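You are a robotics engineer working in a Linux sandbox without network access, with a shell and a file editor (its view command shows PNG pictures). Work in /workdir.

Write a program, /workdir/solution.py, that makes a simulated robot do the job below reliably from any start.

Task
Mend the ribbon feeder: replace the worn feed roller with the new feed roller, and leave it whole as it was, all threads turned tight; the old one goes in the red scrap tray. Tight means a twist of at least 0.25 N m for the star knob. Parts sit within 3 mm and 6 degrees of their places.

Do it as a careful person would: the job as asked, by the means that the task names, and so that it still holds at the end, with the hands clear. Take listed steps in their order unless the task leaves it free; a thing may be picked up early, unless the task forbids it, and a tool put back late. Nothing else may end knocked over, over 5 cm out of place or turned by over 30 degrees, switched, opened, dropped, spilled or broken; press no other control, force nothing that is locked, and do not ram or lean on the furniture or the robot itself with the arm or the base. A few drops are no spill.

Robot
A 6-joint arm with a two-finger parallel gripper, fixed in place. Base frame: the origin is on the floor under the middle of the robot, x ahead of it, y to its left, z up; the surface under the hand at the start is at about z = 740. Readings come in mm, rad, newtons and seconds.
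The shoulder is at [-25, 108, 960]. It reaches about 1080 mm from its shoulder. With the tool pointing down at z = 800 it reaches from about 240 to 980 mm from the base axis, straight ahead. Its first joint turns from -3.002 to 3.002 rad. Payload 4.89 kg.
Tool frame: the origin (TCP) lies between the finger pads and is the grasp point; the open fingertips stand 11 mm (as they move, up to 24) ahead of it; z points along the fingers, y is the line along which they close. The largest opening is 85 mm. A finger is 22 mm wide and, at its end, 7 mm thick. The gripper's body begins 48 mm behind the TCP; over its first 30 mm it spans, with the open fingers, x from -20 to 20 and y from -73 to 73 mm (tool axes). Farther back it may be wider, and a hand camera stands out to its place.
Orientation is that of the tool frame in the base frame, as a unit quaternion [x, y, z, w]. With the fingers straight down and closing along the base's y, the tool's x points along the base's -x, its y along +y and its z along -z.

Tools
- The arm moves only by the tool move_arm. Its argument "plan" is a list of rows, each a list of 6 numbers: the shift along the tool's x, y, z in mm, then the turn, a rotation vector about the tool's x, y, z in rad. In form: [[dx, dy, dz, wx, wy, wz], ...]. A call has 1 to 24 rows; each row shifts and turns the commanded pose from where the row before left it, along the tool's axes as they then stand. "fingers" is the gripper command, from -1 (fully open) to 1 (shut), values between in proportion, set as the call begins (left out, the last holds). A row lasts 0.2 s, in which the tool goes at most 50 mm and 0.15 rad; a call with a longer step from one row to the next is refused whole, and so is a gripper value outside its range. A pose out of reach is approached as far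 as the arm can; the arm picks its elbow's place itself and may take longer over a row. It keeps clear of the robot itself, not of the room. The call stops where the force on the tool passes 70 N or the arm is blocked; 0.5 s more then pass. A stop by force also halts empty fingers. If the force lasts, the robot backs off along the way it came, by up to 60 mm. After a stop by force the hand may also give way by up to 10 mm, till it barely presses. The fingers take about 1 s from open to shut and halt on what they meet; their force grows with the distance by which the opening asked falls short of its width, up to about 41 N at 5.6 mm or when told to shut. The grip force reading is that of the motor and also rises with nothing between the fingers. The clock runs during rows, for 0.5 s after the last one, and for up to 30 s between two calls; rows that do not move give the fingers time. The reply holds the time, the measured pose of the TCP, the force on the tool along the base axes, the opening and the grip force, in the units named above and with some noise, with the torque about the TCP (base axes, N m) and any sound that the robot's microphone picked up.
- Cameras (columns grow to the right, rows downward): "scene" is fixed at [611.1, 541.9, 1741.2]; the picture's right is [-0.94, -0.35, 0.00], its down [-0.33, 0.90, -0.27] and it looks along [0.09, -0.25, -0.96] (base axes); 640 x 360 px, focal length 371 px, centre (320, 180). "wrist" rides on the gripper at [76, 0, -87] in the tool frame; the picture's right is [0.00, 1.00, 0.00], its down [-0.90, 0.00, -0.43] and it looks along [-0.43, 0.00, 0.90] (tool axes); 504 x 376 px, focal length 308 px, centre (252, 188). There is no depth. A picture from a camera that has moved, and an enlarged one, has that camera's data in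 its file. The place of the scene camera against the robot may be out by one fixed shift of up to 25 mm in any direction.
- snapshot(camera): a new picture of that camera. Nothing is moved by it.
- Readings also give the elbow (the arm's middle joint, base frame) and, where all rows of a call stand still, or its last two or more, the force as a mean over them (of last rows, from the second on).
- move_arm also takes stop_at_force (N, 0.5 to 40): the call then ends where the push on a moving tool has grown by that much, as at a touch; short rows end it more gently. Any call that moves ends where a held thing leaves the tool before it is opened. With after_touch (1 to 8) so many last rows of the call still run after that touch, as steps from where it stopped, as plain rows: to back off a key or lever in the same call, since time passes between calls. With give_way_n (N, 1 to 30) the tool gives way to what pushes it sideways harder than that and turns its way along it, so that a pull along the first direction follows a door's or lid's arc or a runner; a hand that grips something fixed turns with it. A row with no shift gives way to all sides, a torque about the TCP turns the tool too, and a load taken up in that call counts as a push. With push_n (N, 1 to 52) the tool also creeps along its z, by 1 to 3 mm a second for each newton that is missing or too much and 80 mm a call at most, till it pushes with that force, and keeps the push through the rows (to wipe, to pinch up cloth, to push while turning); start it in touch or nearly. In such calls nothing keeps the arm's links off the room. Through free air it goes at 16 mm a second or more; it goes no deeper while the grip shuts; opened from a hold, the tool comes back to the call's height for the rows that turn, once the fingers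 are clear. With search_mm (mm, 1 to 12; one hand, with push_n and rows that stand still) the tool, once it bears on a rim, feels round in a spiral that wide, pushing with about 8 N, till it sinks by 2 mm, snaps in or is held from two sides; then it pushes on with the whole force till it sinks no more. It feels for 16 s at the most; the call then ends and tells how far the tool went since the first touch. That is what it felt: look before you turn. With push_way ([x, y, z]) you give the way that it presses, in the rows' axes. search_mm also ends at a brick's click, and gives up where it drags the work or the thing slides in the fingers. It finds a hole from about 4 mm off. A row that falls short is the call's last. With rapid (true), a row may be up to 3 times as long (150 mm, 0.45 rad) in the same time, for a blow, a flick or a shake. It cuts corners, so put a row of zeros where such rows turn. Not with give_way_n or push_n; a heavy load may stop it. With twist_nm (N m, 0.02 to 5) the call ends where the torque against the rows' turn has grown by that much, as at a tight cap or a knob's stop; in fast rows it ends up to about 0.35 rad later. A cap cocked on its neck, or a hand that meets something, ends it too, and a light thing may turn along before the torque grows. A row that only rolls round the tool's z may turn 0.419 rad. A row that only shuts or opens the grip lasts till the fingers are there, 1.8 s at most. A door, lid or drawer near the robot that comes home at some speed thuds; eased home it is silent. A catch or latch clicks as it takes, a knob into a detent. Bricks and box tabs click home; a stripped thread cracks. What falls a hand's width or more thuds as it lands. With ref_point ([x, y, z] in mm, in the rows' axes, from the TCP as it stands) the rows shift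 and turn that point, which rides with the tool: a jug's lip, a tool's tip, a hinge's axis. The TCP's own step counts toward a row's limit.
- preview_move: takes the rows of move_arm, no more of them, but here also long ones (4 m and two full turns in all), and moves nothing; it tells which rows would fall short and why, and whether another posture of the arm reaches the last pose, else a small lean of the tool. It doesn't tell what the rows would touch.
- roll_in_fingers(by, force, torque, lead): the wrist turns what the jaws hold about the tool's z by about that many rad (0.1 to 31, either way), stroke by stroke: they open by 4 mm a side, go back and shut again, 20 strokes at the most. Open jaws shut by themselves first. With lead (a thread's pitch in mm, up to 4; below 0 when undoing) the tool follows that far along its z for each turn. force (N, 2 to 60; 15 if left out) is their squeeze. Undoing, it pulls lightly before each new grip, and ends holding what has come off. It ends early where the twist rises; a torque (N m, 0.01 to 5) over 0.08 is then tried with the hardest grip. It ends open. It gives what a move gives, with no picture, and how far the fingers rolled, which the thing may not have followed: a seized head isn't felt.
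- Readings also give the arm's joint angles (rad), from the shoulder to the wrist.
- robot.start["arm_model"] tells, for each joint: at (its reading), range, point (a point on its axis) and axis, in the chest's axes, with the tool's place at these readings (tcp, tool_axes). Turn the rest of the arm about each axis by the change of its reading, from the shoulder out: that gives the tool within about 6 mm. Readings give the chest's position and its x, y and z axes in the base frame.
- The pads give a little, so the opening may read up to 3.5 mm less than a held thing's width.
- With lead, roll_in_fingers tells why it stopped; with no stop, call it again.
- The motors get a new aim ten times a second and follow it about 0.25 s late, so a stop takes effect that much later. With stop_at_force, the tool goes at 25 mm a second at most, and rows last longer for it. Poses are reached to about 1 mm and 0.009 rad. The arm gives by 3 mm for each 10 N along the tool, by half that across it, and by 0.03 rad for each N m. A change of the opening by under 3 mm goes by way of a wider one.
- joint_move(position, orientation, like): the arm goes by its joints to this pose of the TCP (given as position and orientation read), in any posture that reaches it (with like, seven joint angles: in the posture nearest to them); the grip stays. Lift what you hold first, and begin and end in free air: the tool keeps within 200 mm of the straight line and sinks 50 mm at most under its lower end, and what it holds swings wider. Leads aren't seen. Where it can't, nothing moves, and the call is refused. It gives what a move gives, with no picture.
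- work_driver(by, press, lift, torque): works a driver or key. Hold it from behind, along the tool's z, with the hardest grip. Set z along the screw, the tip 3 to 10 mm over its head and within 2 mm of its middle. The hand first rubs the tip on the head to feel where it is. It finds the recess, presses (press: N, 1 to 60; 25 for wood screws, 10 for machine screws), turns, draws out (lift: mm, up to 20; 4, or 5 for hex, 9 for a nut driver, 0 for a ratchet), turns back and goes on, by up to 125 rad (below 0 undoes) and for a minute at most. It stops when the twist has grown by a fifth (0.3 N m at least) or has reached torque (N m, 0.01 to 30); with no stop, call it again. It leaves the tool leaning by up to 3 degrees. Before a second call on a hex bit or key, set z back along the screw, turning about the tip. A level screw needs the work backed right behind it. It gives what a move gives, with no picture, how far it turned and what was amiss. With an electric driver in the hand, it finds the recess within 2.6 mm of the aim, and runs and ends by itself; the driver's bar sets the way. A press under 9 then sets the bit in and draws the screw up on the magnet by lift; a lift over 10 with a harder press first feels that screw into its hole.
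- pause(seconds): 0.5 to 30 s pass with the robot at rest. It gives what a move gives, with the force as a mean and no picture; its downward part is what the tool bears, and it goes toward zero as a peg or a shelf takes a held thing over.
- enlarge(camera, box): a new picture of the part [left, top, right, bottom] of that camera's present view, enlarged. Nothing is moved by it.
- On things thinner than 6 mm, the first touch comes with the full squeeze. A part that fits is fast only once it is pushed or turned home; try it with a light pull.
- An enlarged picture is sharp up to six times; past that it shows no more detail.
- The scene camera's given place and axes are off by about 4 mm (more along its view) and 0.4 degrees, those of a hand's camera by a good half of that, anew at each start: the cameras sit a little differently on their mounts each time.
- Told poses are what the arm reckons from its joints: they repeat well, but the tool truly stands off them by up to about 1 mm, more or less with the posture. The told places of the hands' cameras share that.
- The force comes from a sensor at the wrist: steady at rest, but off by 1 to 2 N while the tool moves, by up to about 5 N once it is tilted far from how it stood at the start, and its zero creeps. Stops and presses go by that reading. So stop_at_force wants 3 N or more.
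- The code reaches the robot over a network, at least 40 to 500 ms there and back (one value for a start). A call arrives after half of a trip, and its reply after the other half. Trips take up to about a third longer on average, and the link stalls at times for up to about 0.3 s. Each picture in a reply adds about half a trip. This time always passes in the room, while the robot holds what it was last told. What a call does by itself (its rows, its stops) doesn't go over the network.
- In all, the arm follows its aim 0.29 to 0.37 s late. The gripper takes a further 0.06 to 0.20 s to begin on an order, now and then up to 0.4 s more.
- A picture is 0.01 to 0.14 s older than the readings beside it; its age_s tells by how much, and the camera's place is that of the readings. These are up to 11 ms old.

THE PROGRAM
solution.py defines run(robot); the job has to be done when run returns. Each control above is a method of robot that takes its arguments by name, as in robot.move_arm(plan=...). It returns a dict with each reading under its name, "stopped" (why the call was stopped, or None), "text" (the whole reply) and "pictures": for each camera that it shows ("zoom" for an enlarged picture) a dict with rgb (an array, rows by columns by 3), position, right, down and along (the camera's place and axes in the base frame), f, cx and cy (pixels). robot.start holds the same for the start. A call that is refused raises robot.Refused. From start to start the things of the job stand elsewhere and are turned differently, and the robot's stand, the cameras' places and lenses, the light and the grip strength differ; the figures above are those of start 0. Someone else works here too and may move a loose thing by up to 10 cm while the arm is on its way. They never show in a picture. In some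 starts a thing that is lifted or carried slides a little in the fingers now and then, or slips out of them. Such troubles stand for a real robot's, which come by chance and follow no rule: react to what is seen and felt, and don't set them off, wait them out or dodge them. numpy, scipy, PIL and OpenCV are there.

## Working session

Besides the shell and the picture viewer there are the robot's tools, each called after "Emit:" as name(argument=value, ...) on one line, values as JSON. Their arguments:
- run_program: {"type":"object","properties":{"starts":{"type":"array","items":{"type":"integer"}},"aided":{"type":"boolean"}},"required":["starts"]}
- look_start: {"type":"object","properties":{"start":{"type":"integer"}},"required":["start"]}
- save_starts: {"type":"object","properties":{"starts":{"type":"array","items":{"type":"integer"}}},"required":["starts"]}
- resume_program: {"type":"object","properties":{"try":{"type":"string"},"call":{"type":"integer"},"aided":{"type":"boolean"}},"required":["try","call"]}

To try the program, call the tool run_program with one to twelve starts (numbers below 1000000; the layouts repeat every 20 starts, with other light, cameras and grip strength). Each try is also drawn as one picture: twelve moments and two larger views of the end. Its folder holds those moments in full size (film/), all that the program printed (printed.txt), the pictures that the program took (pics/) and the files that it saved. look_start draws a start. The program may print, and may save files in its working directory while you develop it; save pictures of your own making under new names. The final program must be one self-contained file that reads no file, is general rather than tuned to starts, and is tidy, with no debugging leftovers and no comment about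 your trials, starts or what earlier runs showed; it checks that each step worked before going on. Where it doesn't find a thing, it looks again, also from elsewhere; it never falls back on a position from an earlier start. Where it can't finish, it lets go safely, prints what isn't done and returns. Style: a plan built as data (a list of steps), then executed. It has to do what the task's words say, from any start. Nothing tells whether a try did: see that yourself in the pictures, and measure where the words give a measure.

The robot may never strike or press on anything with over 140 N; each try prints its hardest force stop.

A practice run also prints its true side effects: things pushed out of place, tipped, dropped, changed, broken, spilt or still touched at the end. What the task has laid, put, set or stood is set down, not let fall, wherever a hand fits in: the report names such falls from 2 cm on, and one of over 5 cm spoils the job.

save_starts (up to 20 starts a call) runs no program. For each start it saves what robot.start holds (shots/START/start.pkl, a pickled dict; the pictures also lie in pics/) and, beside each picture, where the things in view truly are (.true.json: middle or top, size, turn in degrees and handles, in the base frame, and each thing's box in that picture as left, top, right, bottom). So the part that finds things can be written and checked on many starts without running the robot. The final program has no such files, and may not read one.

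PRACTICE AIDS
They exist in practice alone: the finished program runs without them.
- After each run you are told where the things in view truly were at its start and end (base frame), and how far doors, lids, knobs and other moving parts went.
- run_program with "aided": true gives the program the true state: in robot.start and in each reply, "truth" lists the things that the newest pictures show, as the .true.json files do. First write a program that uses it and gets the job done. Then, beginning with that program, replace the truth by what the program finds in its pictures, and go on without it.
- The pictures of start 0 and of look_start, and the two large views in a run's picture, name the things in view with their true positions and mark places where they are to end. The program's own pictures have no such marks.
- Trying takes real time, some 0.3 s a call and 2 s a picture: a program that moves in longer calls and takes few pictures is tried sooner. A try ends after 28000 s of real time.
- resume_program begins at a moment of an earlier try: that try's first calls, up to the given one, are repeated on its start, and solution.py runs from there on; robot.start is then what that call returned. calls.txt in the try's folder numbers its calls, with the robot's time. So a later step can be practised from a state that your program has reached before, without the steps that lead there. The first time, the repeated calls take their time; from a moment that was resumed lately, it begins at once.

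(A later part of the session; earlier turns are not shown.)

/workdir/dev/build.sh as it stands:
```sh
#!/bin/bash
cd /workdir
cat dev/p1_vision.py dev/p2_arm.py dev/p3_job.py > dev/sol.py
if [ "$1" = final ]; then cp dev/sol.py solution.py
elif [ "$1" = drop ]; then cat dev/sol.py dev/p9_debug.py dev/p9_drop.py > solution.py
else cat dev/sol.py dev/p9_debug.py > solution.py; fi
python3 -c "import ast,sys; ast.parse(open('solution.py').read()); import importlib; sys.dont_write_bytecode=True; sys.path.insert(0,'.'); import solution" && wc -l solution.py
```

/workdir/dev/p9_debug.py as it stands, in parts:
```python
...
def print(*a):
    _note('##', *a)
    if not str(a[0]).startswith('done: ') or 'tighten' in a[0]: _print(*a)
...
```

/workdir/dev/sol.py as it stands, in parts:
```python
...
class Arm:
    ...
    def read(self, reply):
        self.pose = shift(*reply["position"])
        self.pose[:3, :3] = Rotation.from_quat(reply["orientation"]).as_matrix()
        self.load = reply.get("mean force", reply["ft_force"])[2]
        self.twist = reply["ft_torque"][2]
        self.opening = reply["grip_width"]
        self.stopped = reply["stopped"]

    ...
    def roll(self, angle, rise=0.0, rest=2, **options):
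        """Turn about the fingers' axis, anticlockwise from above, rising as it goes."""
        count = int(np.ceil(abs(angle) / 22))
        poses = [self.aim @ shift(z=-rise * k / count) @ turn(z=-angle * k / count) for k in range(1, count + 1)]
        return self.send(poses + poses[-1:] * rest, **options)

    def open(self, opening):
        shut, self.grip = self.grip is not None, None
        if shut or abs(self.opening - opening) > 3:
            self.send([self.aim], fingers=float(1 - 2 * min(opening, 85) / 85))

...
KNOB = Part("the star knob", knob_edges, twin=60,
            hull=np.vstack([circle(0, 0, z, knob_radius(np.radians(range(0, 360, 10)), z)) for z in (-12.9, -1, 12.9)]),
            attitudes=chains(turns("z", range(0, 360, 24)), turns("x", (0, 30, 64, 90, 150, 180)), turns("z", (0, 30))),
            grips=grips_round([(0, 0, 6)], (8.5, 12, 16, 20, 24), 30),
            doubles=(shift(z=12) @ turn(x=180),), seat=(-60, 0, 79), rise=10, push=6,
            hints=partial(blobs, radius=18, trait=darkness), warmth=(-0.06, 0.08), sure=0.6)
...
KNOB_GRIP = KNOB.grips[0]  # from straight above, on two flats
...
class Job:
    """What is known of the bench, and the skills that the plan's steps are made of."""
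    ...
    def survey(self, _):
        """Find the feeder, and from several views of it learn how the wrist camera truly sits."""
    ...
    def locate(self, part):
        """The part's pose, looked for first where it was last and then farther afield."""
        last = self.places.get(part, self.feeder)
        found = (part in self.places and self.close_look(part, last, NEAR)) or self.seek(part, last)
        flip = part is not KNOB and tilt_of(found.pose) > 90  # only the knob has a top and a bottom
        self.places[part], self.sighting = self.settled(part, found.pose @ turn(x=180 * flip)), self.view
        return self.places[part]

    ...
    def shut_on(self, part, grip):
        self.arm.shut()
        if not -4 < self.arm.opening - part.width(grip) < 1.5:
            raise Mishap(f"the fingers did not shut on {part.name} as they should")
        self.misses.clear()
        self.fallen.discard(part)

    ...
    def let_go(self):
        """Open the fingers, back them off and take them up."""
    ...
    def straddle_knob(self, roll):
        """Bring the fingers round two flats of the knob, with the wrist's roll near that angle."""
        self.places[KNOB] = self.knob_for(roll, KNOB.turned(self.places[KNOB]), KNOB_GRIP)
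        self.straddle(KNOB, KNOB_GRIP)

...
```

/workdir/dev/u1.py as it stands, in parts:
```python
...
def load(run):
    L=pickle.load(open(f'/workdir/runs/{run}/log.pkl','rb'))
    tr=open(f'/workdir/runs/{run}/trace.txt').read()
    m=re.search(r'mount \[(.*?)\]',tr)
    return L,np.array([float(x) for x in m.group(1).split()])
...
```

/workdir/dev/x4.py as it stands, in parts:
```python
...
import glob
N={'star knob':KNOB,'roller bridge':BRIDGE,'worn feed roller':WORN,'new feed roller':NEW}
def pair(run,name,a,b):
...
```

View /workdir/runs/035_start115/film.png

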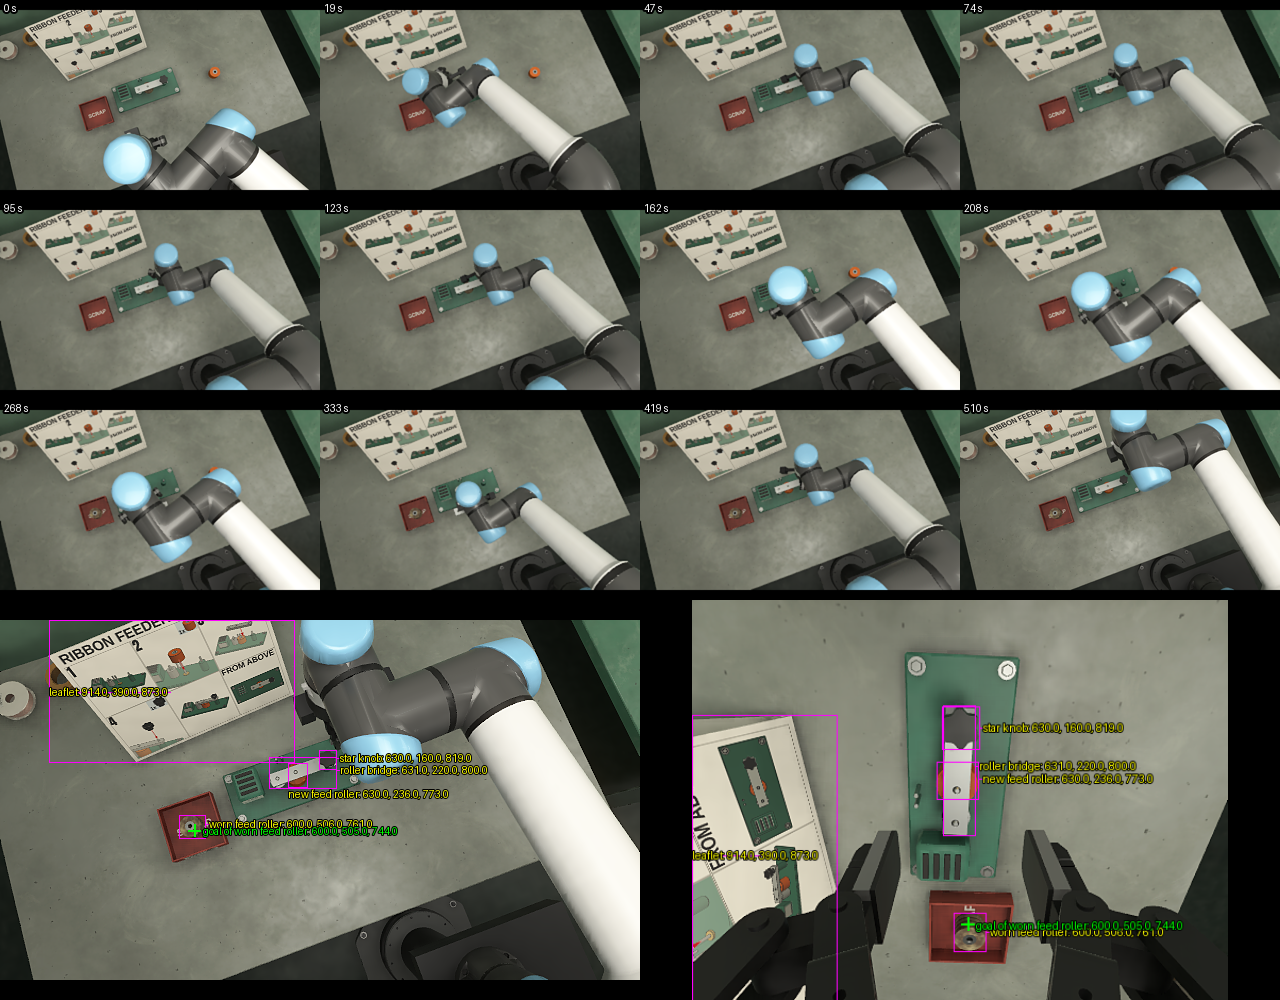

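```bash
cd /workdir && ls runs/035_start115/pics | grep wrist.png | tr '\n' ' '; echo; ls runs/035_start114/pics | grep wrist.png | tr '\n' ' '
```

```text
000_wrist.png 003_wrist.png 006_wrist.png 008_wrist.png 011_wrist.png 015_wrist.png 017_wrist.png 020_wrist.png 025_wrist.png 027_wrist.png 084_wrist.png 091_wrist.png 093_wrist.png 098_wrist.png 103_wrist.png 105_wrist.png 113_wrist.png 116_wrist.png 119_wrist.png 121_wrist.png 123_wrist.png 125_wrist.png 128_wrist.png 132_wrist.png 135_wrist.png 139_wrist.png 146_wrist.png 149_wrist.png 152_wrist.png 155_wrist.png 157_wrist.png 160_wrist.png 164_wrist.png 166_wrist.png 171_wrist.png 176_wrist.png 180_wrist.png 182_wrist.png 186_wrist.png 190_wrist.png 192_wrist.png 197_wrist.png 200_wrist.png 204_wrist.png 206_wrist.png 210_wrist.png 214_wrist.png 216_wrist.png 222_wrist.png 225_wrist.png 233_wrist.png 238_wrist.png 240_wrist.png 282_wrist.png 284_wrist.png 288_wrist.png 290_wrist.png 302_wrist.png 
000_wrist.png 004_wrist.png 006_wrist.png 009_wrist.png 012_wrist.png 016_wrist.png 018_wrist.png 021_wrist.png 026_wrist.png 028_wrist.png 086_wrist.png 093_wrist.png 095_wrist.png 100_wrist.png 105_wrist.png 107_wrist.png 112_wrist.png 119_wrist.png 121_wrist.png 125_wrist.png 127_wrist.png 132_wrist.png 134_wrist.png 141_wrist.png 144_wrist.png 147_wrist.png 149_wrist.png 151_wrist.png 153_wrist.png 158_wrist.png 160_wrist.png 165_wrist.png 172_wrist.png 175_wrist.png 177_wrist.png 180_wrist.png 182_wrist.png 184_wrist.png 189_wrist.png 191_wrist.png 195_wrist.png 200_wrist.png 204_wrist.png 206_wrist.png 209_wrist.png 214_wrist.png 217_wrist.png 220_wrist.png 223_wrist.png 225_wrist.png 227_wrist.png 231_wrist.png 233_wrist.png 238_wrist.png 241_wrist.png 245_wrist.png 248_wrist.png 251_wrist.png 255_wrist.png 257_wrist.png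 263_wrist.png 266_wrist.png 274_wrist.png 279_wrist.png 281_wrist.png 323_wrist.png 325_wrist.png 328_wrist.png 330_wrist.png 340_wrist.png 
```

```bash
cd /workdir && cat > dev/z2.py <<'E'
import pickle,glob,numpy as np,cv2
found={}
for f in sorted(glob.glob('/workdir/runs/02[2-9]_*/log.pkl')):
    L=pickle.load(open(f,'rb'))
    for k,e in enumerate(L):
        if e['pic']['rgb'].shape[1]!=504 or e['state']['position'][2]>900 or e['state']['grip_width']<40: continue
        for t in e['truth'] or []:
            if t['name'] in('roller bridge','new feed roller') and t['centre'][2]<760 and np.hypot(*np.subtract(t['centre'][:2],e['state']['position'][:2]))<12 and 770<e['state']['position'][2]<830:
                tilt=t.get('tilt',0) or 0
                if tilt>170 or tilt<3:
                    found.setdefault((t['name'],tilt>170),[]).append((f,k,e['pic']['rgb'],t))
rows=[]
for name in ('roller bridge','new feed roller'):
    for flip in (False,True):
        l=found.get((name,flip),[]); print(name,flip,len(l),[(x[0].split('/')[-2],x[1]) for x in l[:4]])
        if l:
            ims=[cv2.resize(x[2][20:320,100:400],(300,300)) for x in l[:4]]
            ims+= [np.zeros((300,300,3),np.uint8)]*(4-len(ims)); rows.append(np.hstack(ims))
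cv2.imwrite('/workdir/dev/flip.png',np.vstack(rows)[:,:,::-1])
print(found[('roller bridge',False)][0][3])
E
python3 dev/z2.py
```

```text
roller bridge False 33 [('022_start26', 39), ('022_start27', 38), ('022_start28', 39), ('022_start29', 36)]
roller bridge True 22 [('023_start11', 93), ('023_start11', 102), ('023_start19', 69), ('024_start14', 62)]
new feed roller False 79 [('022_start26', 32), ('022_start26', 33), ('022_start27', 31), ('022_start27', 32)]
new feed roller True 6 [('025_start15', 79), ('025_start15', 80), ('025_start3', 57), ('025_start3', 58)]
{'name': 'roller bridge', 'centre': [602.0, 311.0, 746.0], 'size': [152.0, 30.0, 12.0], 'yaw': -90.0, 'tilt': 0, 'foot_top_z': [740.0, 752.0]}
```

View /workdir/dev/flip.png

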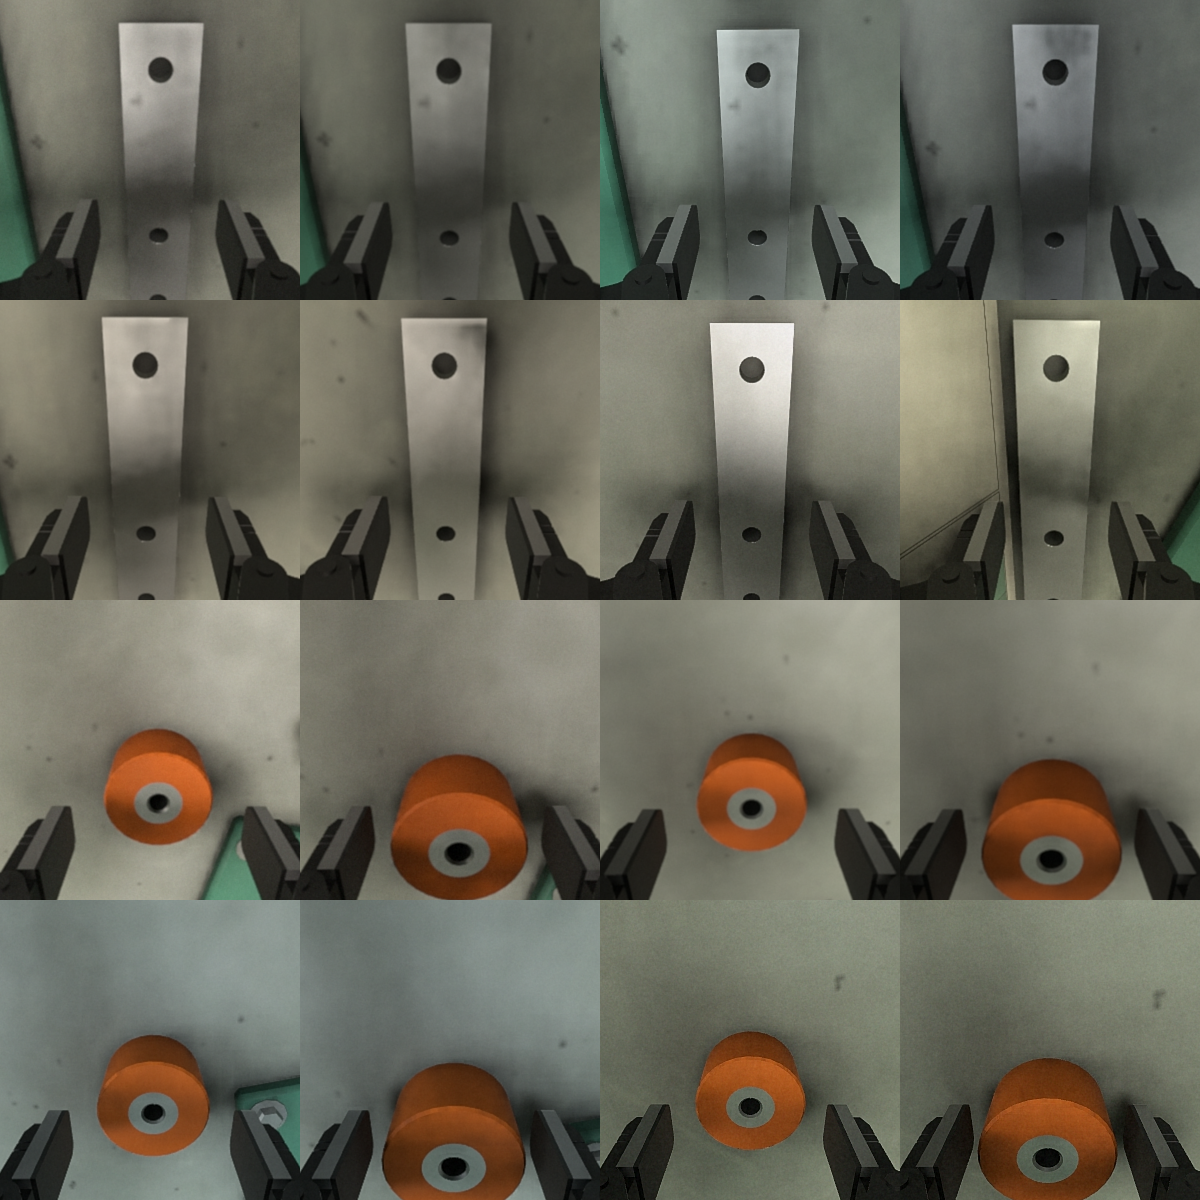

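Emit:
run_program(starts=[40504,71825,93146,205167,318288,427409,530530,641651,752772,863893,974914,985035])

```text
start 40504: the program ran to its end; ended at 581 s after 312 calls; force stops 0; side effects: none; picture: runs/036_start40504/film.png
truly, at the start (base frame, mm): new feed roller middle [661.0, 62.0, 757.0], turned 25.0 degrees; roller bridge middle [630.0, 270.0, 800.0], turned -90.0 degrees; star knob middle [630.0, 210.0, 819.0], turned -90.0 degrees; worn feed roller middle [630.0, 287.0, 773.0], turned -90.0 degrees; red scrap tray top [600.0, 555.0, 744.0], turned -90.0 degrees
truly, at the end (base frame, mm): new feed roller middle [630.0, 286.0, 773.0], turned 117.0 degrees; roller bridge middle [630.0, 270.0, 800.0], turned -90.0 degrees; star knob middle [630.0, 210.0, 819.0], turned -144.0 degrees; worn feed roller middle [600.0, 555.0, 761.0], turned -85.0 degrees; red scrap tray top [600.0, 555.0, 744.0], turned -90.0 degrees; leaflet middle [990.0, 342.0, 873.0], turned -77.0 degrees
done: find the feeder
done: unscrew the star knob and set it aside
done: lift off the bridge and set it aside
done: put the worn roller in the scrap tray
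put the new roller on the shaft: the part slipped out of the fingers
put the new roller on the shaft: the new roller is no longer where it was
done: put the new roller on the shaft
put the bridge back on its pins: the part slipped out of the fingers
done: put the bridge back on its pins
done: screw the star knob back on
done: tighten the star knob

start 71825: the program ran to its end; ended at 526 s after 274 calls; force stops 0; side effects: none; picture: runs/036_start71825/film.png
truly, at the start (base frame, mm): new feed roller middle [750.0, 78.0, 757.0], turned -85.0 degrees; roller bridge middle [680.0, 370.0, 800.0], turned -90.0 degrees; star knob middle [680.0, 310.0, 819.0], turned -90.0 degrees; worn feed roller middle [680.0, 387.0, 773.0], turned -90.0 degrees; red scrap tray top [650.0, 655.0, 744.0], turned -90.0 degrees
truly, at the end (base frame, mm): new feed roller middle [680.0, 387.0, 773.0], turned -2.0 degrees; roller bridge middle [680.0, 371.0, 800.0], turned -90.0 degrees; star knob middle [680.0, 310.0, 819.0], turned -154.0 degrees; worn feed roller middle [651.0, 655.0, 761.0], turned -90.0 degrees; red scrap tray top [650.0, 655.0, 744.0], turned -90.0 degrees; leaflet middle [922.0, 534.0, 873.0], turned -91.0 degrees
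done: find the feeder
done: unscrew the star knob and set it aside
done: lift off the bridge and set it aside
done: put the worn roller in the scrap tray
done: put the new roller on the shaft
done: put the bridge back on its pins
done: screw the star knob back on
done: tighten the star knob

start 93146: the program ran to its end; ended at 544 s after 273 calls; force stops 0; side effects: none; picture: runs/036_start93146/film.png
truly, at the start (base frame, mm): new feed roller middle [649.0, 95.0, 757.0], turned -108.0 degrees; roller bridge middle [730.0, 270.0, 800.0], turned -90.0 degrees; star knob middle [730.0, 210.0, 819.0], turned -90.0 degrees; worn feed roller middle [730.0, 287.0, 773.0], turned -90.0 degrees; red scrap tray top [700.0, 555.0, 744.0], turned -90.0 degrees; scrap tray middle [700.0, 555.0, 755.0], turned -90.0 degrees
truly, at the end (base frame, mm): new feed roller middle [730.0, 287.0, 773.0], turned -132.0 degrees; roller bridge middle [730.0, 270.0, 800.0], turned -90.0 degrees; star knob middle [730.0, 210.0, 819.0], turned -143.0 degrees; worn feed roller middle [700.0, 555.0, 761.0], turned -90.0 degrees; red scrap tray top [700.0, 555.0, 744.0], turned -90.0 degrees
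done: find the feeder
done: unscrew the star knob and set it aside
done: lift off the bridge and set it aside
done: put the worn roller in the scrap tray
put the new roller on the shaft: the new roller is no longer where it was
done: put the new roller on the shaft
done: put the bridge back on its pins
done: screw the star knob back on
done: tighten the star knob

start 205167: the program ran to its end; ended at 495 s after 256 calls; force stops 0; side effects: none; picture: runs/036_start205167/film.png
truly, at the start (base frame, mm): new feed roller middle [587.0, 29.0, 757.0], turned 20.0 degrees; roller bridge middle [630.0, 270.0, 800.0], turned -90.0 degrees; star knob middle [630.0, 210.0, 819.0], turned -90.0 degrees; worn feed roller middle [630.0, 287.0, 773.0], turned -90.0 degrees; red scrap tray top [600.0, 555.0, 744.0], turned -90.0 degrees
truly, at the end (base frame, mm): new feed roller middle [630.0, 287.0, 773.0], turned 110.0 degrees; roller bridge middle [630.0, 270.0, 800.0], turned -90.0 degrees; star knob middle [630.0, 210.0, 819.0], turned -140.0 degrees; worn feed roller middle [599.0, 555.0, 761.0], turned -90.0 degrees; red scrap tray top [600.0, 555.0, 744.0], turned -90.0 degrees; leaflet middle [938.0, 279.0, 873.0], turned -88.0 degrees
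done: find the feeder
done: unscrew the star knob and set it aside
done: lift off the bridge and set it aside
done: put the worn roller in the scrap tray
done: put the new roller on the shaft
done: put the bridge back on its pins
done: screw the star knob back on
done: tighten the star knob

start 318288: the program ran to its end; ended at 514 s after 255 calls; force stops 0; side effects: none; picture: runs/036_start318288/film.png
truly, at the start (base frame, mm): new feed roller middle [477.0, 222.0, 757.0], turned -132.0 degrees; roller bridge middle [680.0, 320.0, 800.0], turned -90.0 degrees; star knob middle [680.0, 260.0, 819.0], turned -90.0 degrees; worn feed roller middle [680.0, 337.0, 773.0], turned -90.0 degrees; red scrap tray top [650.0, 605.0, 744.0], turned -90.0 degrees
truly, at the end (base frame, mm): new feed roller middle [680.0, 337.0, 773.0], turned -67.0 degrees; roller bridge middle [680.0, 320.0, 800.0], turned -90.0 degrees; star knob middle [680.0, 260.0, 819.0], turned -138.0 degrees; worn feed roller middle [649.0, 605.0, 761.0], turned -90.0 degrees; red scrap tray top [650.0, 605.0, 744.0], turned -90.0 degrees; leaflet middle [1008.0, 355.0, 873.0], turned -78.0 degrees
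done: find the feeder
done: unscrew the star knob and set it aside
done: lift off the bridge and set it aside
done: put the worn roller in the scrap tray
done: put the new roller on the shaft
done: put the bridge back on its pins
done: screw the star knob back on
done: tighten the star knob

start 427409: the program ran to its end; ended at 469 s after 254 calls; force stops 0; side effects: none; picture: runs/036_start427409/film.png
truly, at the start (base frame, mm): new feed roller middle [821.0, 440.0, 757.0], turned 21.0 degrees; roller bridge middle [680.0, 370.0, 800.0], turned -90.0 degrees; star knob middle [680.0, 310.0, 819.0], turned -90.0 degrees; worn feed roller middle [680.0, 387.0, 773.0], turned -90.0 degrees; red scrap tray top [650.0, 655.0, 744.0], turned -90.0 degrees
truly, at the end (base frame, mm): new feed roller middle [680.0, 387.0, 773.0], turned 80.0 degrees; roller bridge middle [680.0, 370.0, 800.0], turned -90.0 degrees; star knob middle [680.0, 310.0, 819.0], turned -135.0 degrees; worn feed roller middle [651.0, 656.0, 761.0], turned -90.0 degrees; red scrap tray top [650.0, 655.0, 744.0], turned -90.0 degrees; leaflet middle [989.0, 369.0, 873.0], turned -83.0 degrees
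done: find the feeder
done: unscrew the star knob and set it aside
done: lift off the bridge and set it aside
done: put the worn roller in the scrap tray
done: put the new roller on the shaft
done: put the bridge back on its pins
done: screw the star knob back on
done: tighten the star knob

start 530530: the program ran to its end; ended at 540 s after 255 calls; force stops 0; side effects: none; picture: runs/036_start530530/film.png
truly, at the start (base frame, mm): new feed roller middle [540.0, 117.0, 757.0], turned 0.0 degrees; roller bridge middle [580.0, 270.0, 800.0], turned -90.0 degrees; star knob middle [580.0, 210.0, 819.0], turned -90.0 degrees; worn feed roller middle [580.0, 287.0, 773.0], turned -90.0 degrees; red scrap tray top [550.0, 555.0, 744.0], turned -90.0 degrees; scrap tray middle [550.0, 555.0, 755.0], turned -90.0 degrees
truly, at the end (base frame, mm): new feed roller middle [580.0, 287.0, 773.0], turned 1.0 degrees; roller bridge middle [581.0, 270.0, 800.0], turned -90.0 degrees; star knob middle [580.0, 210.0, 819.0], turned -140.0 degrees; worn feed roller middle [550.0, 555.0, 761.0], turned -90.0 degrees; red scrap tray top [550.0, 555.0, 744.0], turned -90.0 degrees; leaflet middle [888.0, 407.0, 873.0], turned -81.0 degrees
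done: find the feeder
done: unscrew the star knob and set it aside
done: lift off the bridge and set it aside
done: put the worn roller in the scrap tray
done: put the new roller on the shaft
done: put the bridge back on its pins
done: screw the star knob back on
done: tighten the star knob

start 641651: the program ran to its end; ended at 528 s after 288 calls; force stops 0; side effects: none; picture: runs/036_start641651/film.png
truly, at the start (base frame, mm): new feed roller middle [709.0, -41.0, 757.0], turned -153.0 degrees; roller bridge middle [780.0, 270.0, 800.0], turned -90.0 degrees; star knob middle [780.0, 210.0, 819.0], turned -90.0 degrees; worn feed roller middle [780.0, 287.0, 773.0], turned -90.0 degrees; red scrap tray top [750.0, 555.0, 744.0], turned -90.0 degrees
truly, at the end (base frame, mm): new feed roller middle [780.0, 287.0, 773.0], turned -74.0 degrees; roller bridge middle [780.0, 270.0, 800.0], turned -90.0 degrees; star knob middle [780.0, 210.0, 819.0], turned -144.0 degrees; worn feed roller middle [750.0, 556.0, 761.0], turned -90.0 degrees; red scrap tray top [750.0, 555.0, 744.0], turned -90.0 degrees; leaflet middle [1116.0, 272.0, 873.0], turned -73.0 degrees
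done: find the feeder
done: unscrew the star knob and set it aside
done: lift off the bridge and set it aside
done: put the worn roller in the scrap tray
put the new roller on the shaft: the new roller is no longer where it was
done: put the new roller on the shaft
done: put the bridge back on its pins
done: screw the star knob back on
done: tighten the star knob

start 752772: the program ran to its end; ended at 545 s after 293 calls; force stops 0; side effects: none; picture: runs/036_start752772/film.png
truly, at the start (base frame, mm): new feed roller middle [683.0, 145.0, 757.0], turned 65.0 degrees; roller bridge middle [730.0, 320.0, 800.0], turned -90.0 degrees; star knob middle [730.0, 260.0, 819.0], turned -90.0 degrees; worn feed roller middle [730.0, 337.0, 773.0], turned -90.0 degrees; red scrap tray top [700.0, 605.0, 744.0], turned -90.0 degrees
truly, at the end (base frame, mm): new feed roller middle [730.0, 336.0, 773.0], turned 28.0 degrees; roller bridge middle [731.0, 320.0, 800.0], turned -90.0 degrees; star knob middle [730.0, 260.0, 819.0], turned -140.0 degrees; worn feed roller middle [701.0, 606.0, 761.0], turned -90.0 degrees; red scrap tray top [700.0, 605.0, 744.0], turned -90.0 degrees; leaflet middle [1051.0, 326.0, 873.0], turned -78.0 degrees
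done: find the feeder
done: unscrew the star knob and set it aside
done: lift off the bridge and set it aside
done: put the worn roller in the scrap tray
put the new roller on the shaft: the part slipped out of the fingers
done: put the new roller on the shaft
done: put the bridge back on its pins
done: screw the star knob back on
done: tighten the star knob

start 863893: the program ran to its end; ended at 536 s after 269 calls; force stops 0; side effects: none; picture: runs/036_start863893/film.png
truly, at the start (base frame, mm): new feed roller middle [620.0, 389.0, 757.0], turned 117.0 degrees; roller bridge middle [730.0, 370.0, 800.0], turned -90.0 degrees; star knob middle [730.0, 310.0, 819.0], turned -90.0 degrees; worn feed roller middle [730.0, 387.0, 773.0], turned -90.0 degrees; red scrap tray top [700.0, 655.0, 744.0], turned -90.0 degrees
truly, at the end (base frame, mm): new feed roller middle [730.0, 387.0, 773.0], turned -165.0 degrees; roller bridge middle [730.0, 371.0, 800.0], turned -90.0 degrees; star knob middle [730.0, 310.0, 819.0], turned -133.0 degrees; worn feed roller middle [700.0, 636.0, 761.0], turned -90.0 degrees; red scrap tray top [700.0, 655.0, 744.0], turned -90.0 degrees; leaflet middle [994.0, 522.0, 873.0], turned -84.0 degrees
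done: find the feeder
done: unscrew the star knob and set it aside
done: lift off the bridge and set it aside
done: put the worn roller in the scrap tray
done: put the new roller on the shaft
done: put the bridge back on its pins
done: screw the star knob back on
done: tighten the star knob

start 974914: the program ran to its end; ended at 540 s after 258 calls; force stops 0; side effects: none; picture: runs/036_start974914/film.png
truly, at the start (base frame, mm): new feed roller middle [585.0, 34.0, 757.0], turned -28.0 degrees; roller bridge middle [730.0, 220.0, 800.0], turned -90.0 degrees; star knob middle [730.0, 160.0, 819.0], turned -90.0 degrees; worn feed roller middle [730.0, 237.0, 773.0], turned -90.0 degrees; red scrap tray top [700.0, 505.0, 744.0], turned -90.0 degrees
truly, at the end (base frame, mm): new feed roller middle [730.0, 237.0, 773.0], turned 62.0 degrees; roller bridge middle [730.0, 221.0, 800.0], turned -90.0 degrees; star knob middle [730.0, 160.0, 819.0], turned -147.0 degrees; worn feed roller middle [700.0, 505.0, 761.0], turned -90.0 degrees; red scrap tray top [700.0, 505.0, 744.0], turned -90.0 degrees; leaflet middle [984.0, 185.0, 873.0], turned -70.0 degrees
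done: find the feeder
done: unscrew the star knob and set it aside
done: lift off the bridge and set it aside
done: put the worn roller in the scrap tray
done: put the new roller on the shaft
done: put the bridge back on its pins
done: screw the star knob back on
done: tighten the star knob

start 985035: the program ran to its end; ended at 560 s after 271 calls; force stops 0; side effects: none; picture: runs/036_start985035/film.png
truly, at the start (base frame, mm): new feed roller middle [596.0, -89.0, 757.0], turned -57.0 degrees; roller bridge middle [630.0, 220.0, 800.0], turned -90.0 degrees; star knob middle [630.0, 160.0, 819.0], turned -90.0 degrees; worn feed roller middle [630.0, 237.0, 773.0], turned -90.0 degrees; red scrap tray top [600.0, 505.0, 744.0], turned -90.0 degrees; scrap tray middle [600.0, 505.0, 755.0], turned -90.0 degrees
truly, at the end (base frame, mm): new feed roller middle [629.0, 237.0, 773.0], turned 33.0 degrees; roller bridge middle [630.0, 220.0, 800.0], turned -90.0 degrees; star knob middle [630.0, 160.0, 819.0], turned -146.0 degrees; worn feed roller middle [600.0, 506.0, 761.0], turned -90.0 degrees; red scrap tray top [600.0, 505.0, 744.0], turned -90.0 degrees; leaflet middle [914.0, 390.0, 873.0], turned -85.0 degrees
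done: find the feeder
done: unscrew the star knob and set it aside
done: lift off the bridge and set it aside
done: put the worn roller in the scrap tray
put the new roller on the shaft: the new roller is no longer where it was
done: put the new roller on the shaft
done: put the bridge back on its pins
done: screw the star knob back on
done: tighten the star knob
```

```bash
cd /workdir && tail -n 45 runs/036_start71825/calls.txt | awk '{printf "%s:%s:%s ", $1,$2,substr($4,1,4)}'; echo; tail -n 28 runs/032_start105/calls.txt | awk '{printf "%s:%s:%s ", $1,$2,substr($4,1,4)}'; echo
cat dev/sol.py > solution.py; cat >> solution.py <<'E'

def run(robot):
    job = Job(robot); job.survey(None); job.locate(KNOB)
    job.straddle_knob(0)
    slack = job.arm.twist; job.shut_on(KNOB, KNOB_GRIP); out = []
    for k in range(22):
        job.arm.roll(2, rest=0); out.append((round(job.arm.twist - slack, 2), job.arm.opening))
    print('undoing in 2 degree steps, twist:', out)
    job.let_go()
E
```

```text
230:452.6:move 231:453.9:move 232:457.2:move 233:458.6:move 234:461.9:move 235:463.2:move 236:466.5:move 237:467.8:move 238:471.1:move 239:472.4:move 240:475.7:move 241:477.2:move 242:480.6:move 243:481.9:move 244:485.2:move 245:486.5:move 246:489.8:move 247:491.1:move 248:494.5:move 249:495.8:move 250:497.0:move 251:498.7:move 252:500.2:move 253:501.4:move 254:502.9:move 255:503.0:snap 256:504.6:move 257:504.7:snap 258:507.9:move 259:509.1:move 260:509.2:snap 261:510.5:move 262:512.3:move 263:512.4:snap 264:514.0:move 265:515.0:move 266:515.9:move 267:516.9:move 268:517.8:move 269:518.7:move 270:520.4:move 271:522.0:move 272:523.5:move 273:523.6:snap 274:525.8:move 
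236:510.2:move 237:512.0:move 238:515.4:move 239:517.0:move 240:518.1:move 241:519.5:move 242:521.1:move 243:522.7:move 244:522.8:snap 245:524.5:move 246:524.8:snap 247:526.4:move 248:527.8:move 249:528.0:snap 250:530.0:move 251:530.2:snap 252:531.7:move 253:533.5:move 254:534.5:move 255:535.5:move 256:536.5:move 257:537.5:move 258:538.5:move 259:541.2:move 260:542.8:move 261:544.4:move 262:544.6:snap 263:546.9:move 
```

Emit:
resume_program(try="036_start71825", call=274)

```text
start 71825: the program ran to its end; ended at 584 s after 46 calls; force stops 0; side effects: none; picture: runs/037_start71825/film.png
truly, at the start (base frame, mm): new feed roller middle [750.0, 78.0, 757.0], turned -85.0 degrees; roller bridge middle [680.0, 370.0, 800.0], turned -90.0 degrees; star knob middle [680.0, 310.0, 819.0], turned -90.0 degrees; worn feed roller middle [680.0, 387.0, 773.0], turned -90.0 degrees; red scrap tray top [650.0, 655.0, 744.0], turned -90.0 degrees
truly, at the end (base frame, mm): new feed roller middle [680.0, 387.0, 773.0], turned -2.0 degrees; roller bridge middle [680.0, 371.0, 800.0], turned -90.0 degrees; star knob middle [680.0, 310.0, 819.0], turned -111.0 degrees; worn feed roller middle [651.0, 655.0, 761.0], turned -90.0 degrees; red scrap tray top [650.0, 655.0, 744.0], turned -90.0 degrees; leaflet middle [922.0, 534.0, 873.0], turned -91.0 degrees; scrap tray middle [650.0, 655.0, 755.0], turned -90.0 degrees
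undoing in 2 degree steps, twist: [(-0.64, 33.7), (-0.56, 33.7), (-0.57, 34.0), (-0.43, 34.0), (-0.32, 34.0), (-0.22, 34.0), (-0.33, 34.0), (-0.13, 33.7), (-0.06, 33.7), (-0.04, 33.7), (-0.15, 33.7), (-0.12, 33.7), (-0.12, 33.7), (-0.12, 33.7), (-0.09, 33.7), (-0.07, 33.7), (-0.08, 33.7), (-0.07, 33.7), (-0.07, 33.7), (-0.06, 33.7), (-0.06, 33.7), (-0.04, 33.7)]
```

```bash
cd /workdir && dev/build.sh final && md5sum solution.py
```

```text
1276 solution.py
aa2f83766476abdf6ff0c39852bc5c8e  solution.py
```

Emit:
run_program(starts=[15156,26277,37398,48419,59539,60642,171763,282884,393913,404029,515137,626259])

```text
start 15156: the program ran to its end; ended at 638 s after 279 calls; force stops 0; side effects: none; picture: runs/038_start15156/film.png
truly, at the start (base frame, mm): new feed roller middle [612.0, 64.0, 757.0], turned -33.0 degrees; roller bridge middle [730.0, 270.0, 800.0], turned -90.0 degrees; star knob middle [730.0, 210.0, 819.0], turned -90.0 degrees; worn feed roller middle [730.0, 287.0, 773.0], turned -90.0 degrees; red scrap tray top [700.0, 555.0, 744.0], turned -90.0 degrees
truly, at the end (base frame, mm): new feed roller middle [730.0, 287.0, 773.0], turned 45.0 degrees; roller bridge middle [730.0, 270.0, 800.0], turned -90.0 degrees; star knob middle [730.0, 210.0, 819.0], turned -143.0 degrees; worn feed roller middle [699.0, 557.0, 761.0], turned -90.0 degrees; red scrap tray top [700.0, 555.0, 744.0], turned -90.0 degrees; leaflet middle [1063.0, 293.0, 873.0], turned -100.0 degrees
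done: find the feeder
done: unscrew the star knob and set it aside
done: lift off the bridge and set it aside
done: put the worn roller in the scrap tray
done: put the new roller on the shaft
put the bridge back on its pins: the bridge is no longer where it was
done: put the bridge back on its pins
done: screw the star knob back on
done: tighten the star knob

start 26277: the program ran to its end; ended at 575 s after 263 calls; force stops 0; side effects: none; picture: runs/038_start26277/film.png
truly, at the start (base frame, mm): new feed roller middle [721.0, 70.0, 757.0], turned -21.0 degrees; roller bridge middle [780.0, 320.0, 800.0], turned -90.0 degrees; star knob middle [780.0, 260.0, 819.0], turned -90.0 degrees; worn feed roller middle [780.0, 337.0, 773.0], turned -90.0 degrees; red scrap tray top [750.0, 605.0, 744.0], turned -90.0 degrees
truly, at the end (base frame, mm): new feed roller middle [780.0, 337.0, 773.0], turned 75.0 degrees; roller bridge middle [780.0, 321.0, 800.0], turned -90.0 degrees; star knob middle [780.0, 260.0, 819.0], turned -141.0 degrees; worn feed roller middle [750.0, 587.0, 761.0], turned -90.0 degrees; red scrap tray top [750.0, 605.0, 744.0], turned -90.0 degrees; leaflet middle [1116.0, 232.0, 873.0], turned -74.0 degrees
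done: find the feeder
done: unscrew the star knob and set it aside
done: lift off the bridge and set it aside
done: put the worn roller in the scrap tray
done: put the new roller on the shaft
done: put the bridge back on its pins
done: screw the star knob back on
done: tighten the star knob

start 37398: the program ran to its end; ended at 686 s after 338 calls; force stops 0; side effects: none; picture: runs/038_start37398/film.png
truly, at the start (base frame, mm): new feed roller middle [617.0, 91.0, 757.0], turned -44.0 degrees; roller bridge middle [630.0, 270.0, 800.0], turned -90.0 degrees; star knob middle [630.0, 210.0, 819.0], turned -90.0 degrees; worn feed roller middle [630.0, 287.0, 773.0], turned -90.0 degrees; red scrap tray top [600.0, 555.0, 744.0], turned -90.0 degrees
truly, at the end (base frame, mm): new feed roller middle [630.0, 287.0, 773.0], turned 146.0 degrees; roller bridge middle [630.0, 270.0, 800.0], turned -90.0 degrees; star knob middle [630.0, 210.0, 819.0], turned -139.0 degrees; worn feed roller middle [600.0, 556.0, 761.0], turned -90.0 degrees; red scrap tray top [600.0, 555.0, 744.0], turned -90.0 degrees; leaflet middle [903.0, 312.0, 873.0], turned -75.0 degrees
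done: find the feeder
done: unscrew the star knob and set it aside
done: lift off the bridge and set it aside
done: put the worn roller in the scrap tray
put the new roller on the shaft: the part slipped out of the fingers
put the new roller on the shaft: the part slipped out of the fingers
put the new roller on the shaft: the new roller sits askew in the fingers
put the new roller on the shaft: the part slipped out of the fingers
done: put the new roller on the shaft
done: put the bridge back on its pins
done: screw the star knob back on
done: tighten the star knob

start 48419: the program ran to its end; ended at 499 s after 259 calls; force stops 0; side effects: none; picture: runs/038_start48419/film.png
truly, at the start (base frame, mm): new feed roller middle [533.0, -465.0, 757.0], turned -153.0 degrees; roller bridge middle [630.0, -430.0, 800.0], turned -90.0 degrees; star knob middle [630.0, -490.0, 819.0], turned -90.0 degrees; worn feed roller middle [630.0, -413.0, 773.0], turned -90.0 degrees; red scrap tray top [600.0, -145.0, 744.0], turned -90.0 degrees; scrap tray middle [600.0, -145.0, 755.0], turned -90.0 degrees
truly, at the end (base frame, mm): new feed roller middle [631.0, -414.0, 773.0], turned 98.0 degrees; roller bridge middle [631.0, -430.0, 800.0], turned -90.0 degrees; star knob middle [630.0, -490.0, 819.0], turned -137.0 degrees; worn feed roller middle [599.0, -145.0, 761.0], turned -90.0 degrees; red scrap tray top [600.0, -145.0, 744.0], turned -90.0 degrees; leaflet middle [907.0, -477.0, 873.0], turned -92.0 degrees
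done: find the feeder
done: unscrew the star knob and set it aside
done: lift off the bridge and set it aside
done: put the worn roller in the scrap tray
done: put the new roller on the shaft
done: put the bridge back on its pins
done: screw the star knob back on
done: tighten the star knob

start 59539: the program ran to its end; ended at 617 s after 289 calls; force stops 0; side effects: none; picture: runs/038_start59539/film.png
truly, at the start (base frame, mm): new feed roller middle [533.0, -465.0, 757.0], turned -153.0 degrees; roller bridge middle [630.0, -430.0, 800.0], turned -90.0 degrees; star knob middle [630.0, -490.0, 819.0], turned -90.0 degrees; worn feed roller middle [630.0, -413.0, 773.0], turned -90.0 degrees; red scrap tray top [600.0, -145.0, 744.0], turned -90.0 degrees; scrap tray middle [600.0, -145.0, 755.0], turned -90.0 degrees
truly, at the end (base frame, mm): new feed roller middle [631.0, -413.0, 773.0], turned 93.0 degrees; roller bridge middle [631.0, -430.0, 800.0], turned -90.0 degrees; star knob middle [630.0, -490.0, 819.0], turned -139.0 degrees; worn feed roller middle [601.0, -146.0, 761.0], turned -88.0 degrees; red scrap tray top [600.0, -145.0, 744.0], turned -90.0 degrees; leaflet middle [907.0, -477.0, 873.0], turned -92.0 degrees
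done: find the feeder
done: unscrew the star knob and set it aside
lift off the bridge and set it aside: the part slipped out of the fingers
done: lift off the bridge and set it aside
done: put the worn roller in the scrap tray
done: put the new roller on the shaft
put the bridge back on its pins: the part slipped out of the fingers
done: put the bridge back on its pins
done: screw the star knob back on
done: tighten the star knob

start 60642: the program ran to its end; ended at 611 s after 285 calls; force stops 0; side effects: none; picture: runs/038_start60642/film.png
truly, at the start (base frame, mm): new feed roller middle [548.0, 89.0, 757.0], turned -91.0 degrees; roller bridge middle [630.0, 270.0, 800.0], turned -90.0 degrees; star knob middle [630.0, 210.0, 819.0], turned -90.0 degrees; worn feed roller middle [630.0, 287.0, 773.0], turned -90.0 degrees; red scrap tray top [600.0, 555.0, 744.0], turned -90.0 degrees
truly, at the end (base frame, mm): new feed roller middle [630.0, 287.0, 773.0], turned -9.0 degrees; roller bridge middle [542.0, 357.0, 746.0], turned -91.0 degrees; star knob middle [505.0, 180.0, 753.0], turned 150.0 degrees
done: find the feeder
done: unscrew the star knob and set it aside
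done: lift off the bridge and set it aside
done: put the worn roller in the scrap tray
done: put the new roller on the shaft
put the bridge back on its pins: the bridge is no longer where it was
put the bridge back on its pins: the hand met something on its way to the bridge
put the bridge back on its pins: the hand met something on its way to the bridge
put the bridge back on its pins: the hand met something on its way to the bridge
put the bridge back on its pins: the hand met something on its way to the bridge
put the bridge back on its pins: the hand met something on its way to the bridge
put the bridge back on its pins: the hand met something on its way to the bridge
put the bridge back on its pins: the hand met something on its way to the bridge
put the bridge back on its pins: the hand met something on its way to the bridge
put the bridge back on its pins: the hand met something on its way to the bridge
put the bridge back on its pins: the hand met something on its way to the bridge
put the bridge back on its pins: the hand met something on its way to the bridge
NOT DONE: put the bridge back on its pins
NOT DONE: screw the star knob back on
NOT DONE: tighten the star knob

start 171763: the program ran to its end; ended at 539 s after 285 calls; force stops 0; side effects: none; picture: runs/038_start171763/film.png
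truly, at the start (base frame, mm): new feed roller middle [747.0, 176.0, 757.0], turned -179.0 degrees; roller bridge middle [730.0, 370.0, 800.0], turned -90.0 degrees; star knob middle [730.0, 310.0, 819.0], turned -90.0 degrees; worn feed roller middle [730.0, 387.0, 773.0], turned -90.0 degrees; red scrap tray top [700.0, 655.0, 744.0], turned -90.0 degrees
truly, at the end (base frame, mm): new feed roller middle [730.0, 386.0, 773.0], turned 156.0 degrees; roller bridge middle [730.0, 370.0, 800.0], turned -90.0 degrees; star knob middle [730.0, 310.0, 819.0], turned -137.0 degrees; worn feed roller middle [700.0, 637.0, 761.0], turned -85.0 degrees; red scrap tray top [700.0, 655.0, 744.0], turned -90.0 degrees
done: find the feeder
done: unscrew the star knob and set it aside
done: lift off the bridge and set it aside
done: put the worn roller in the scrap tray
put the new roller on the shaft: the part slipped out of the fingers
done: put the new roller on the shaft
done: put the bridge back on its pins
done: screw the star knob back on
done: tighten the star knob

start 282884: the program ran to its end; ended at 679 s after 298 calls; force stops 0; side effects: none; picture: runs/038_start282884/film.png
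truly, at the start (base frame, mm): new feed roller middle [661.0, 62.0, 757.0], turned 25.0 degrees; roller bridge middle [630.0, 270.0, 800.0], turned -90.0 degrees; star knob middle [630.0, 210.0, 819.0], turned -90.0 degrees; worn feed roller middle [630.0, 287.0, 773.0], turned -90.0 degrees; red scrap tray top [600.0, 555.0, 744.0], turned -90.0 degrees
truly, at the end (base frame, mm): new feed roller middle [630.0, 287.0, 773.0], turned 146.0 degrees; roller bridge middle [630.0, 270.0, 800.0], turned -90.0 degrees; star knob middle [630.0, 210.0, 819.0], turned -136.0 degrees; worn feed roller middle [600.0, 555.0, 761.0], turned -90.0 degrees; red scrap tray top [600.0, 555.0, 744.0], turned -90.0 degrees; leaflet middle [990.0, 342.0, 873.0], turned -77.0 degrees
done: find the feeder
done: unscrew the star knob and set it aside
done: lift off the bridge and set it aside
done: put the worn roller in the scrap tray
put the new roller on the shaft: the part slipped out of the fingers
put the new roller on the shaft: the new roller sits askew in the fingers
done: put the new roller on the shaft
done: put the bridge back on its pins
done: screw the star knob back on
done: tighten the star knob

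start 393913: the program ran to its end; ended at 568 s after 265 calls; force stops 0; side effects: none; picture: runs/038_start393913/film.png
truly, at the start (base frame, mm): new feed roller middle [620.0, 389.0, 757.0], turned 117.0 degrees; roller bridge middle [730.0, 370.0, 800.0], turned -90.0 degrees; star knob middle [730.0, 310.0, 819.0], turned -90.0 degrees; worn feed roller middle [730.0, 387.0, 773.0], turned -90.0 degrees; red scrap tray top [700.0, 655.0, 744.0], turned -90.0 degrees
truly, at the end (base frame, mm): new feed roller middle [730.0, 387.0, 773.0], turned -159.0 degrees; roller bridge middle [730.0, 370.0, 800.0], turned -90.0 degrees; star knob middle [730.0, 310.0, 819.0], turned -137.0 degrees; worn feed roller middle [700.0, 636.0, 761.0], turned -90.0 degrees; red scrap tray top [700.0, 655.0, 744.0], turned -90.0 degrees; leaflet middle [994.0, 521.0, 873.0], turned -84.0 degrees
done: find the feeder
done: unscrew the star knob and set it aside
done: lift off the bridge and set it aside
done: put the worn roller in the scrap tray
done: put the new roller on the shaft
done: put the bridge back on its pins
done: screw the star knob back on
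done: tighten the star knob

start 404029: the program ran to its end; ended at 485 s after 259 calls; force stops 0; side effects: none; picture: runs/038_start404029/film.png
truly, at the start (base frame, mm): new feed roller middle [821.0, 440.0, 757.0], turned 21.0 degrees; roller bridge middle [680.0, 370.0, 800.0], turned -90.0 degrees; star knob middle [680.0, 310.0, 819.0], turned -90.0 degrees; worn feed roller middle [680.0, 387.0, 773.0], turned -90.0 degrees; red scrap tray top [650.0, 655.0, 744.0], turned -90.0 degrees
truly, at the end (base frame, mm): new feed roller middle [680.0, 387.0, 773.0], turned 94.0 degrees; roller bridge middle [681.0, 370.0, 800.0], turned -90.0 degrees; star knob middle [680.0, 310.0, 819.0], turned -134.0 degrees; worn feed roller middle [652.0, 656.0, 761.0], turned -90.0 degrees; red scrap tray top [650.0, 655.0, 744.0], turned -90.0 degrees; leaflet middle [989.0, 369.0, 873.0], turned -83.0 degrees
done: find the feeder
done: unscrew the star knob and set it aside
done: lift off the bridge and set it aside
done: put the worn roller in the scrap tray
done: put the new roller on the shaft
done: put the bridge back on its pins
done: screw the star knob back on
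done: tighten the star knob

start 515137: the program ran to its end; ended at 752 s after 325 calls; force stops 0; side effects: none; picture: runs/038_start515137/film.png
truly, at the start (base frame, mm): new feed roller middle [721.0, 70.0, 757.0], turned -21.0 degrees; roller bridge middle [780.0, 320.0, 800.0], turned -90.0 degrees; star knob middle [780.0, 260.0, 819.0], turned -90.0 degrees; worn feed roller middle [780.0, 337.0, 773.0], turned -90.0 degrees; red scrap tray top [750.0, 605.0, 744.0], turned -90.0 degrees
truly, at the end (base frame, mm): new feed roller middle [780.0, 336.0, 773.0], turned 55.0 degrees; roller bridge middle [780.0, 320.0, 800.0], turned -90.0 degrees; star knob middle [780.0, 260.0, 819.0], turned 160.0 degrees; worn feed roller middle [754.0, 585.0, 761.0], turned -95.0 degrees; red scrap tray top [750.0, 605.0, 744.0], turned -90.0 degrees; leaflet middle [1116.0, 232.0, 873.0], turned -74.0 degrees
done: find the feeder
done: unscrew the star knob and set it aside
done: lift off the bridge and set it aside
done: put the worn roller in the scrap tray
put the new roller on the shaft: the new roller is no longer where it was
done: put the new roller on the shaft
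done: put the bridge back on its pins
screw the star knob back on: the part slipped out of the fingers
screw the star knob back on: the star knob sits askew in the fingers
done: screw the star knob back on
done: tighten the star knob

start 626259: the program ran to its end; ended at 547 s after 276 calls; force stops 0; side effects: none; picture: runs/038_start626259/film.png
truly, at the start (base frame, mm): new feed roller middle [533.0, -465.0, 757.0], turned -153.0 degrees; roller bridge middle [630.0, -430.0, 800.0], turned -90.0 degrees; star knob middle [630.0, -490.0, 819.0], turned -90.0 degrees; worn feed roller middle [630.0, -413.0, 773.0], turned -90.0 degrees; red scrap tray top [600.0, -145.0, 744.0], turned -90.0 degrees; scrap tray middle [600.0, -145.0, 755.0], turned -90.0 degrees
truly, at the end (base frame, mm): new feed roller middle [630.0, -413.0, 773.0], turned -81.0 degrees; roller bridge middle [631.0, -430.0, 800.0], turned -90.0 degrees; star knob middle [630.0, -490.0, 819.0], turned -138.0 degrees; worn feed roller middle [600.0, -145.0, 761.0], turned -90.0 degrees; red scrap tray top [600.0, -145.0, 744.0], turned -90.0 degrees; leaflet middle [907.0, -477.0, 873.0], turned -92.0 degrees
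done: find the feeder
done: unscrew the star knob and set it aside
done: lift off the bridge and set it aside
done: put the worn roller in the scrap tray
done: put the new roller on the shaft
put the bridge back on its pins: the bridge is no longer where it was
done: put the bridge back on its pins
done: screw the star knob back on
done: tighten the star knob
```

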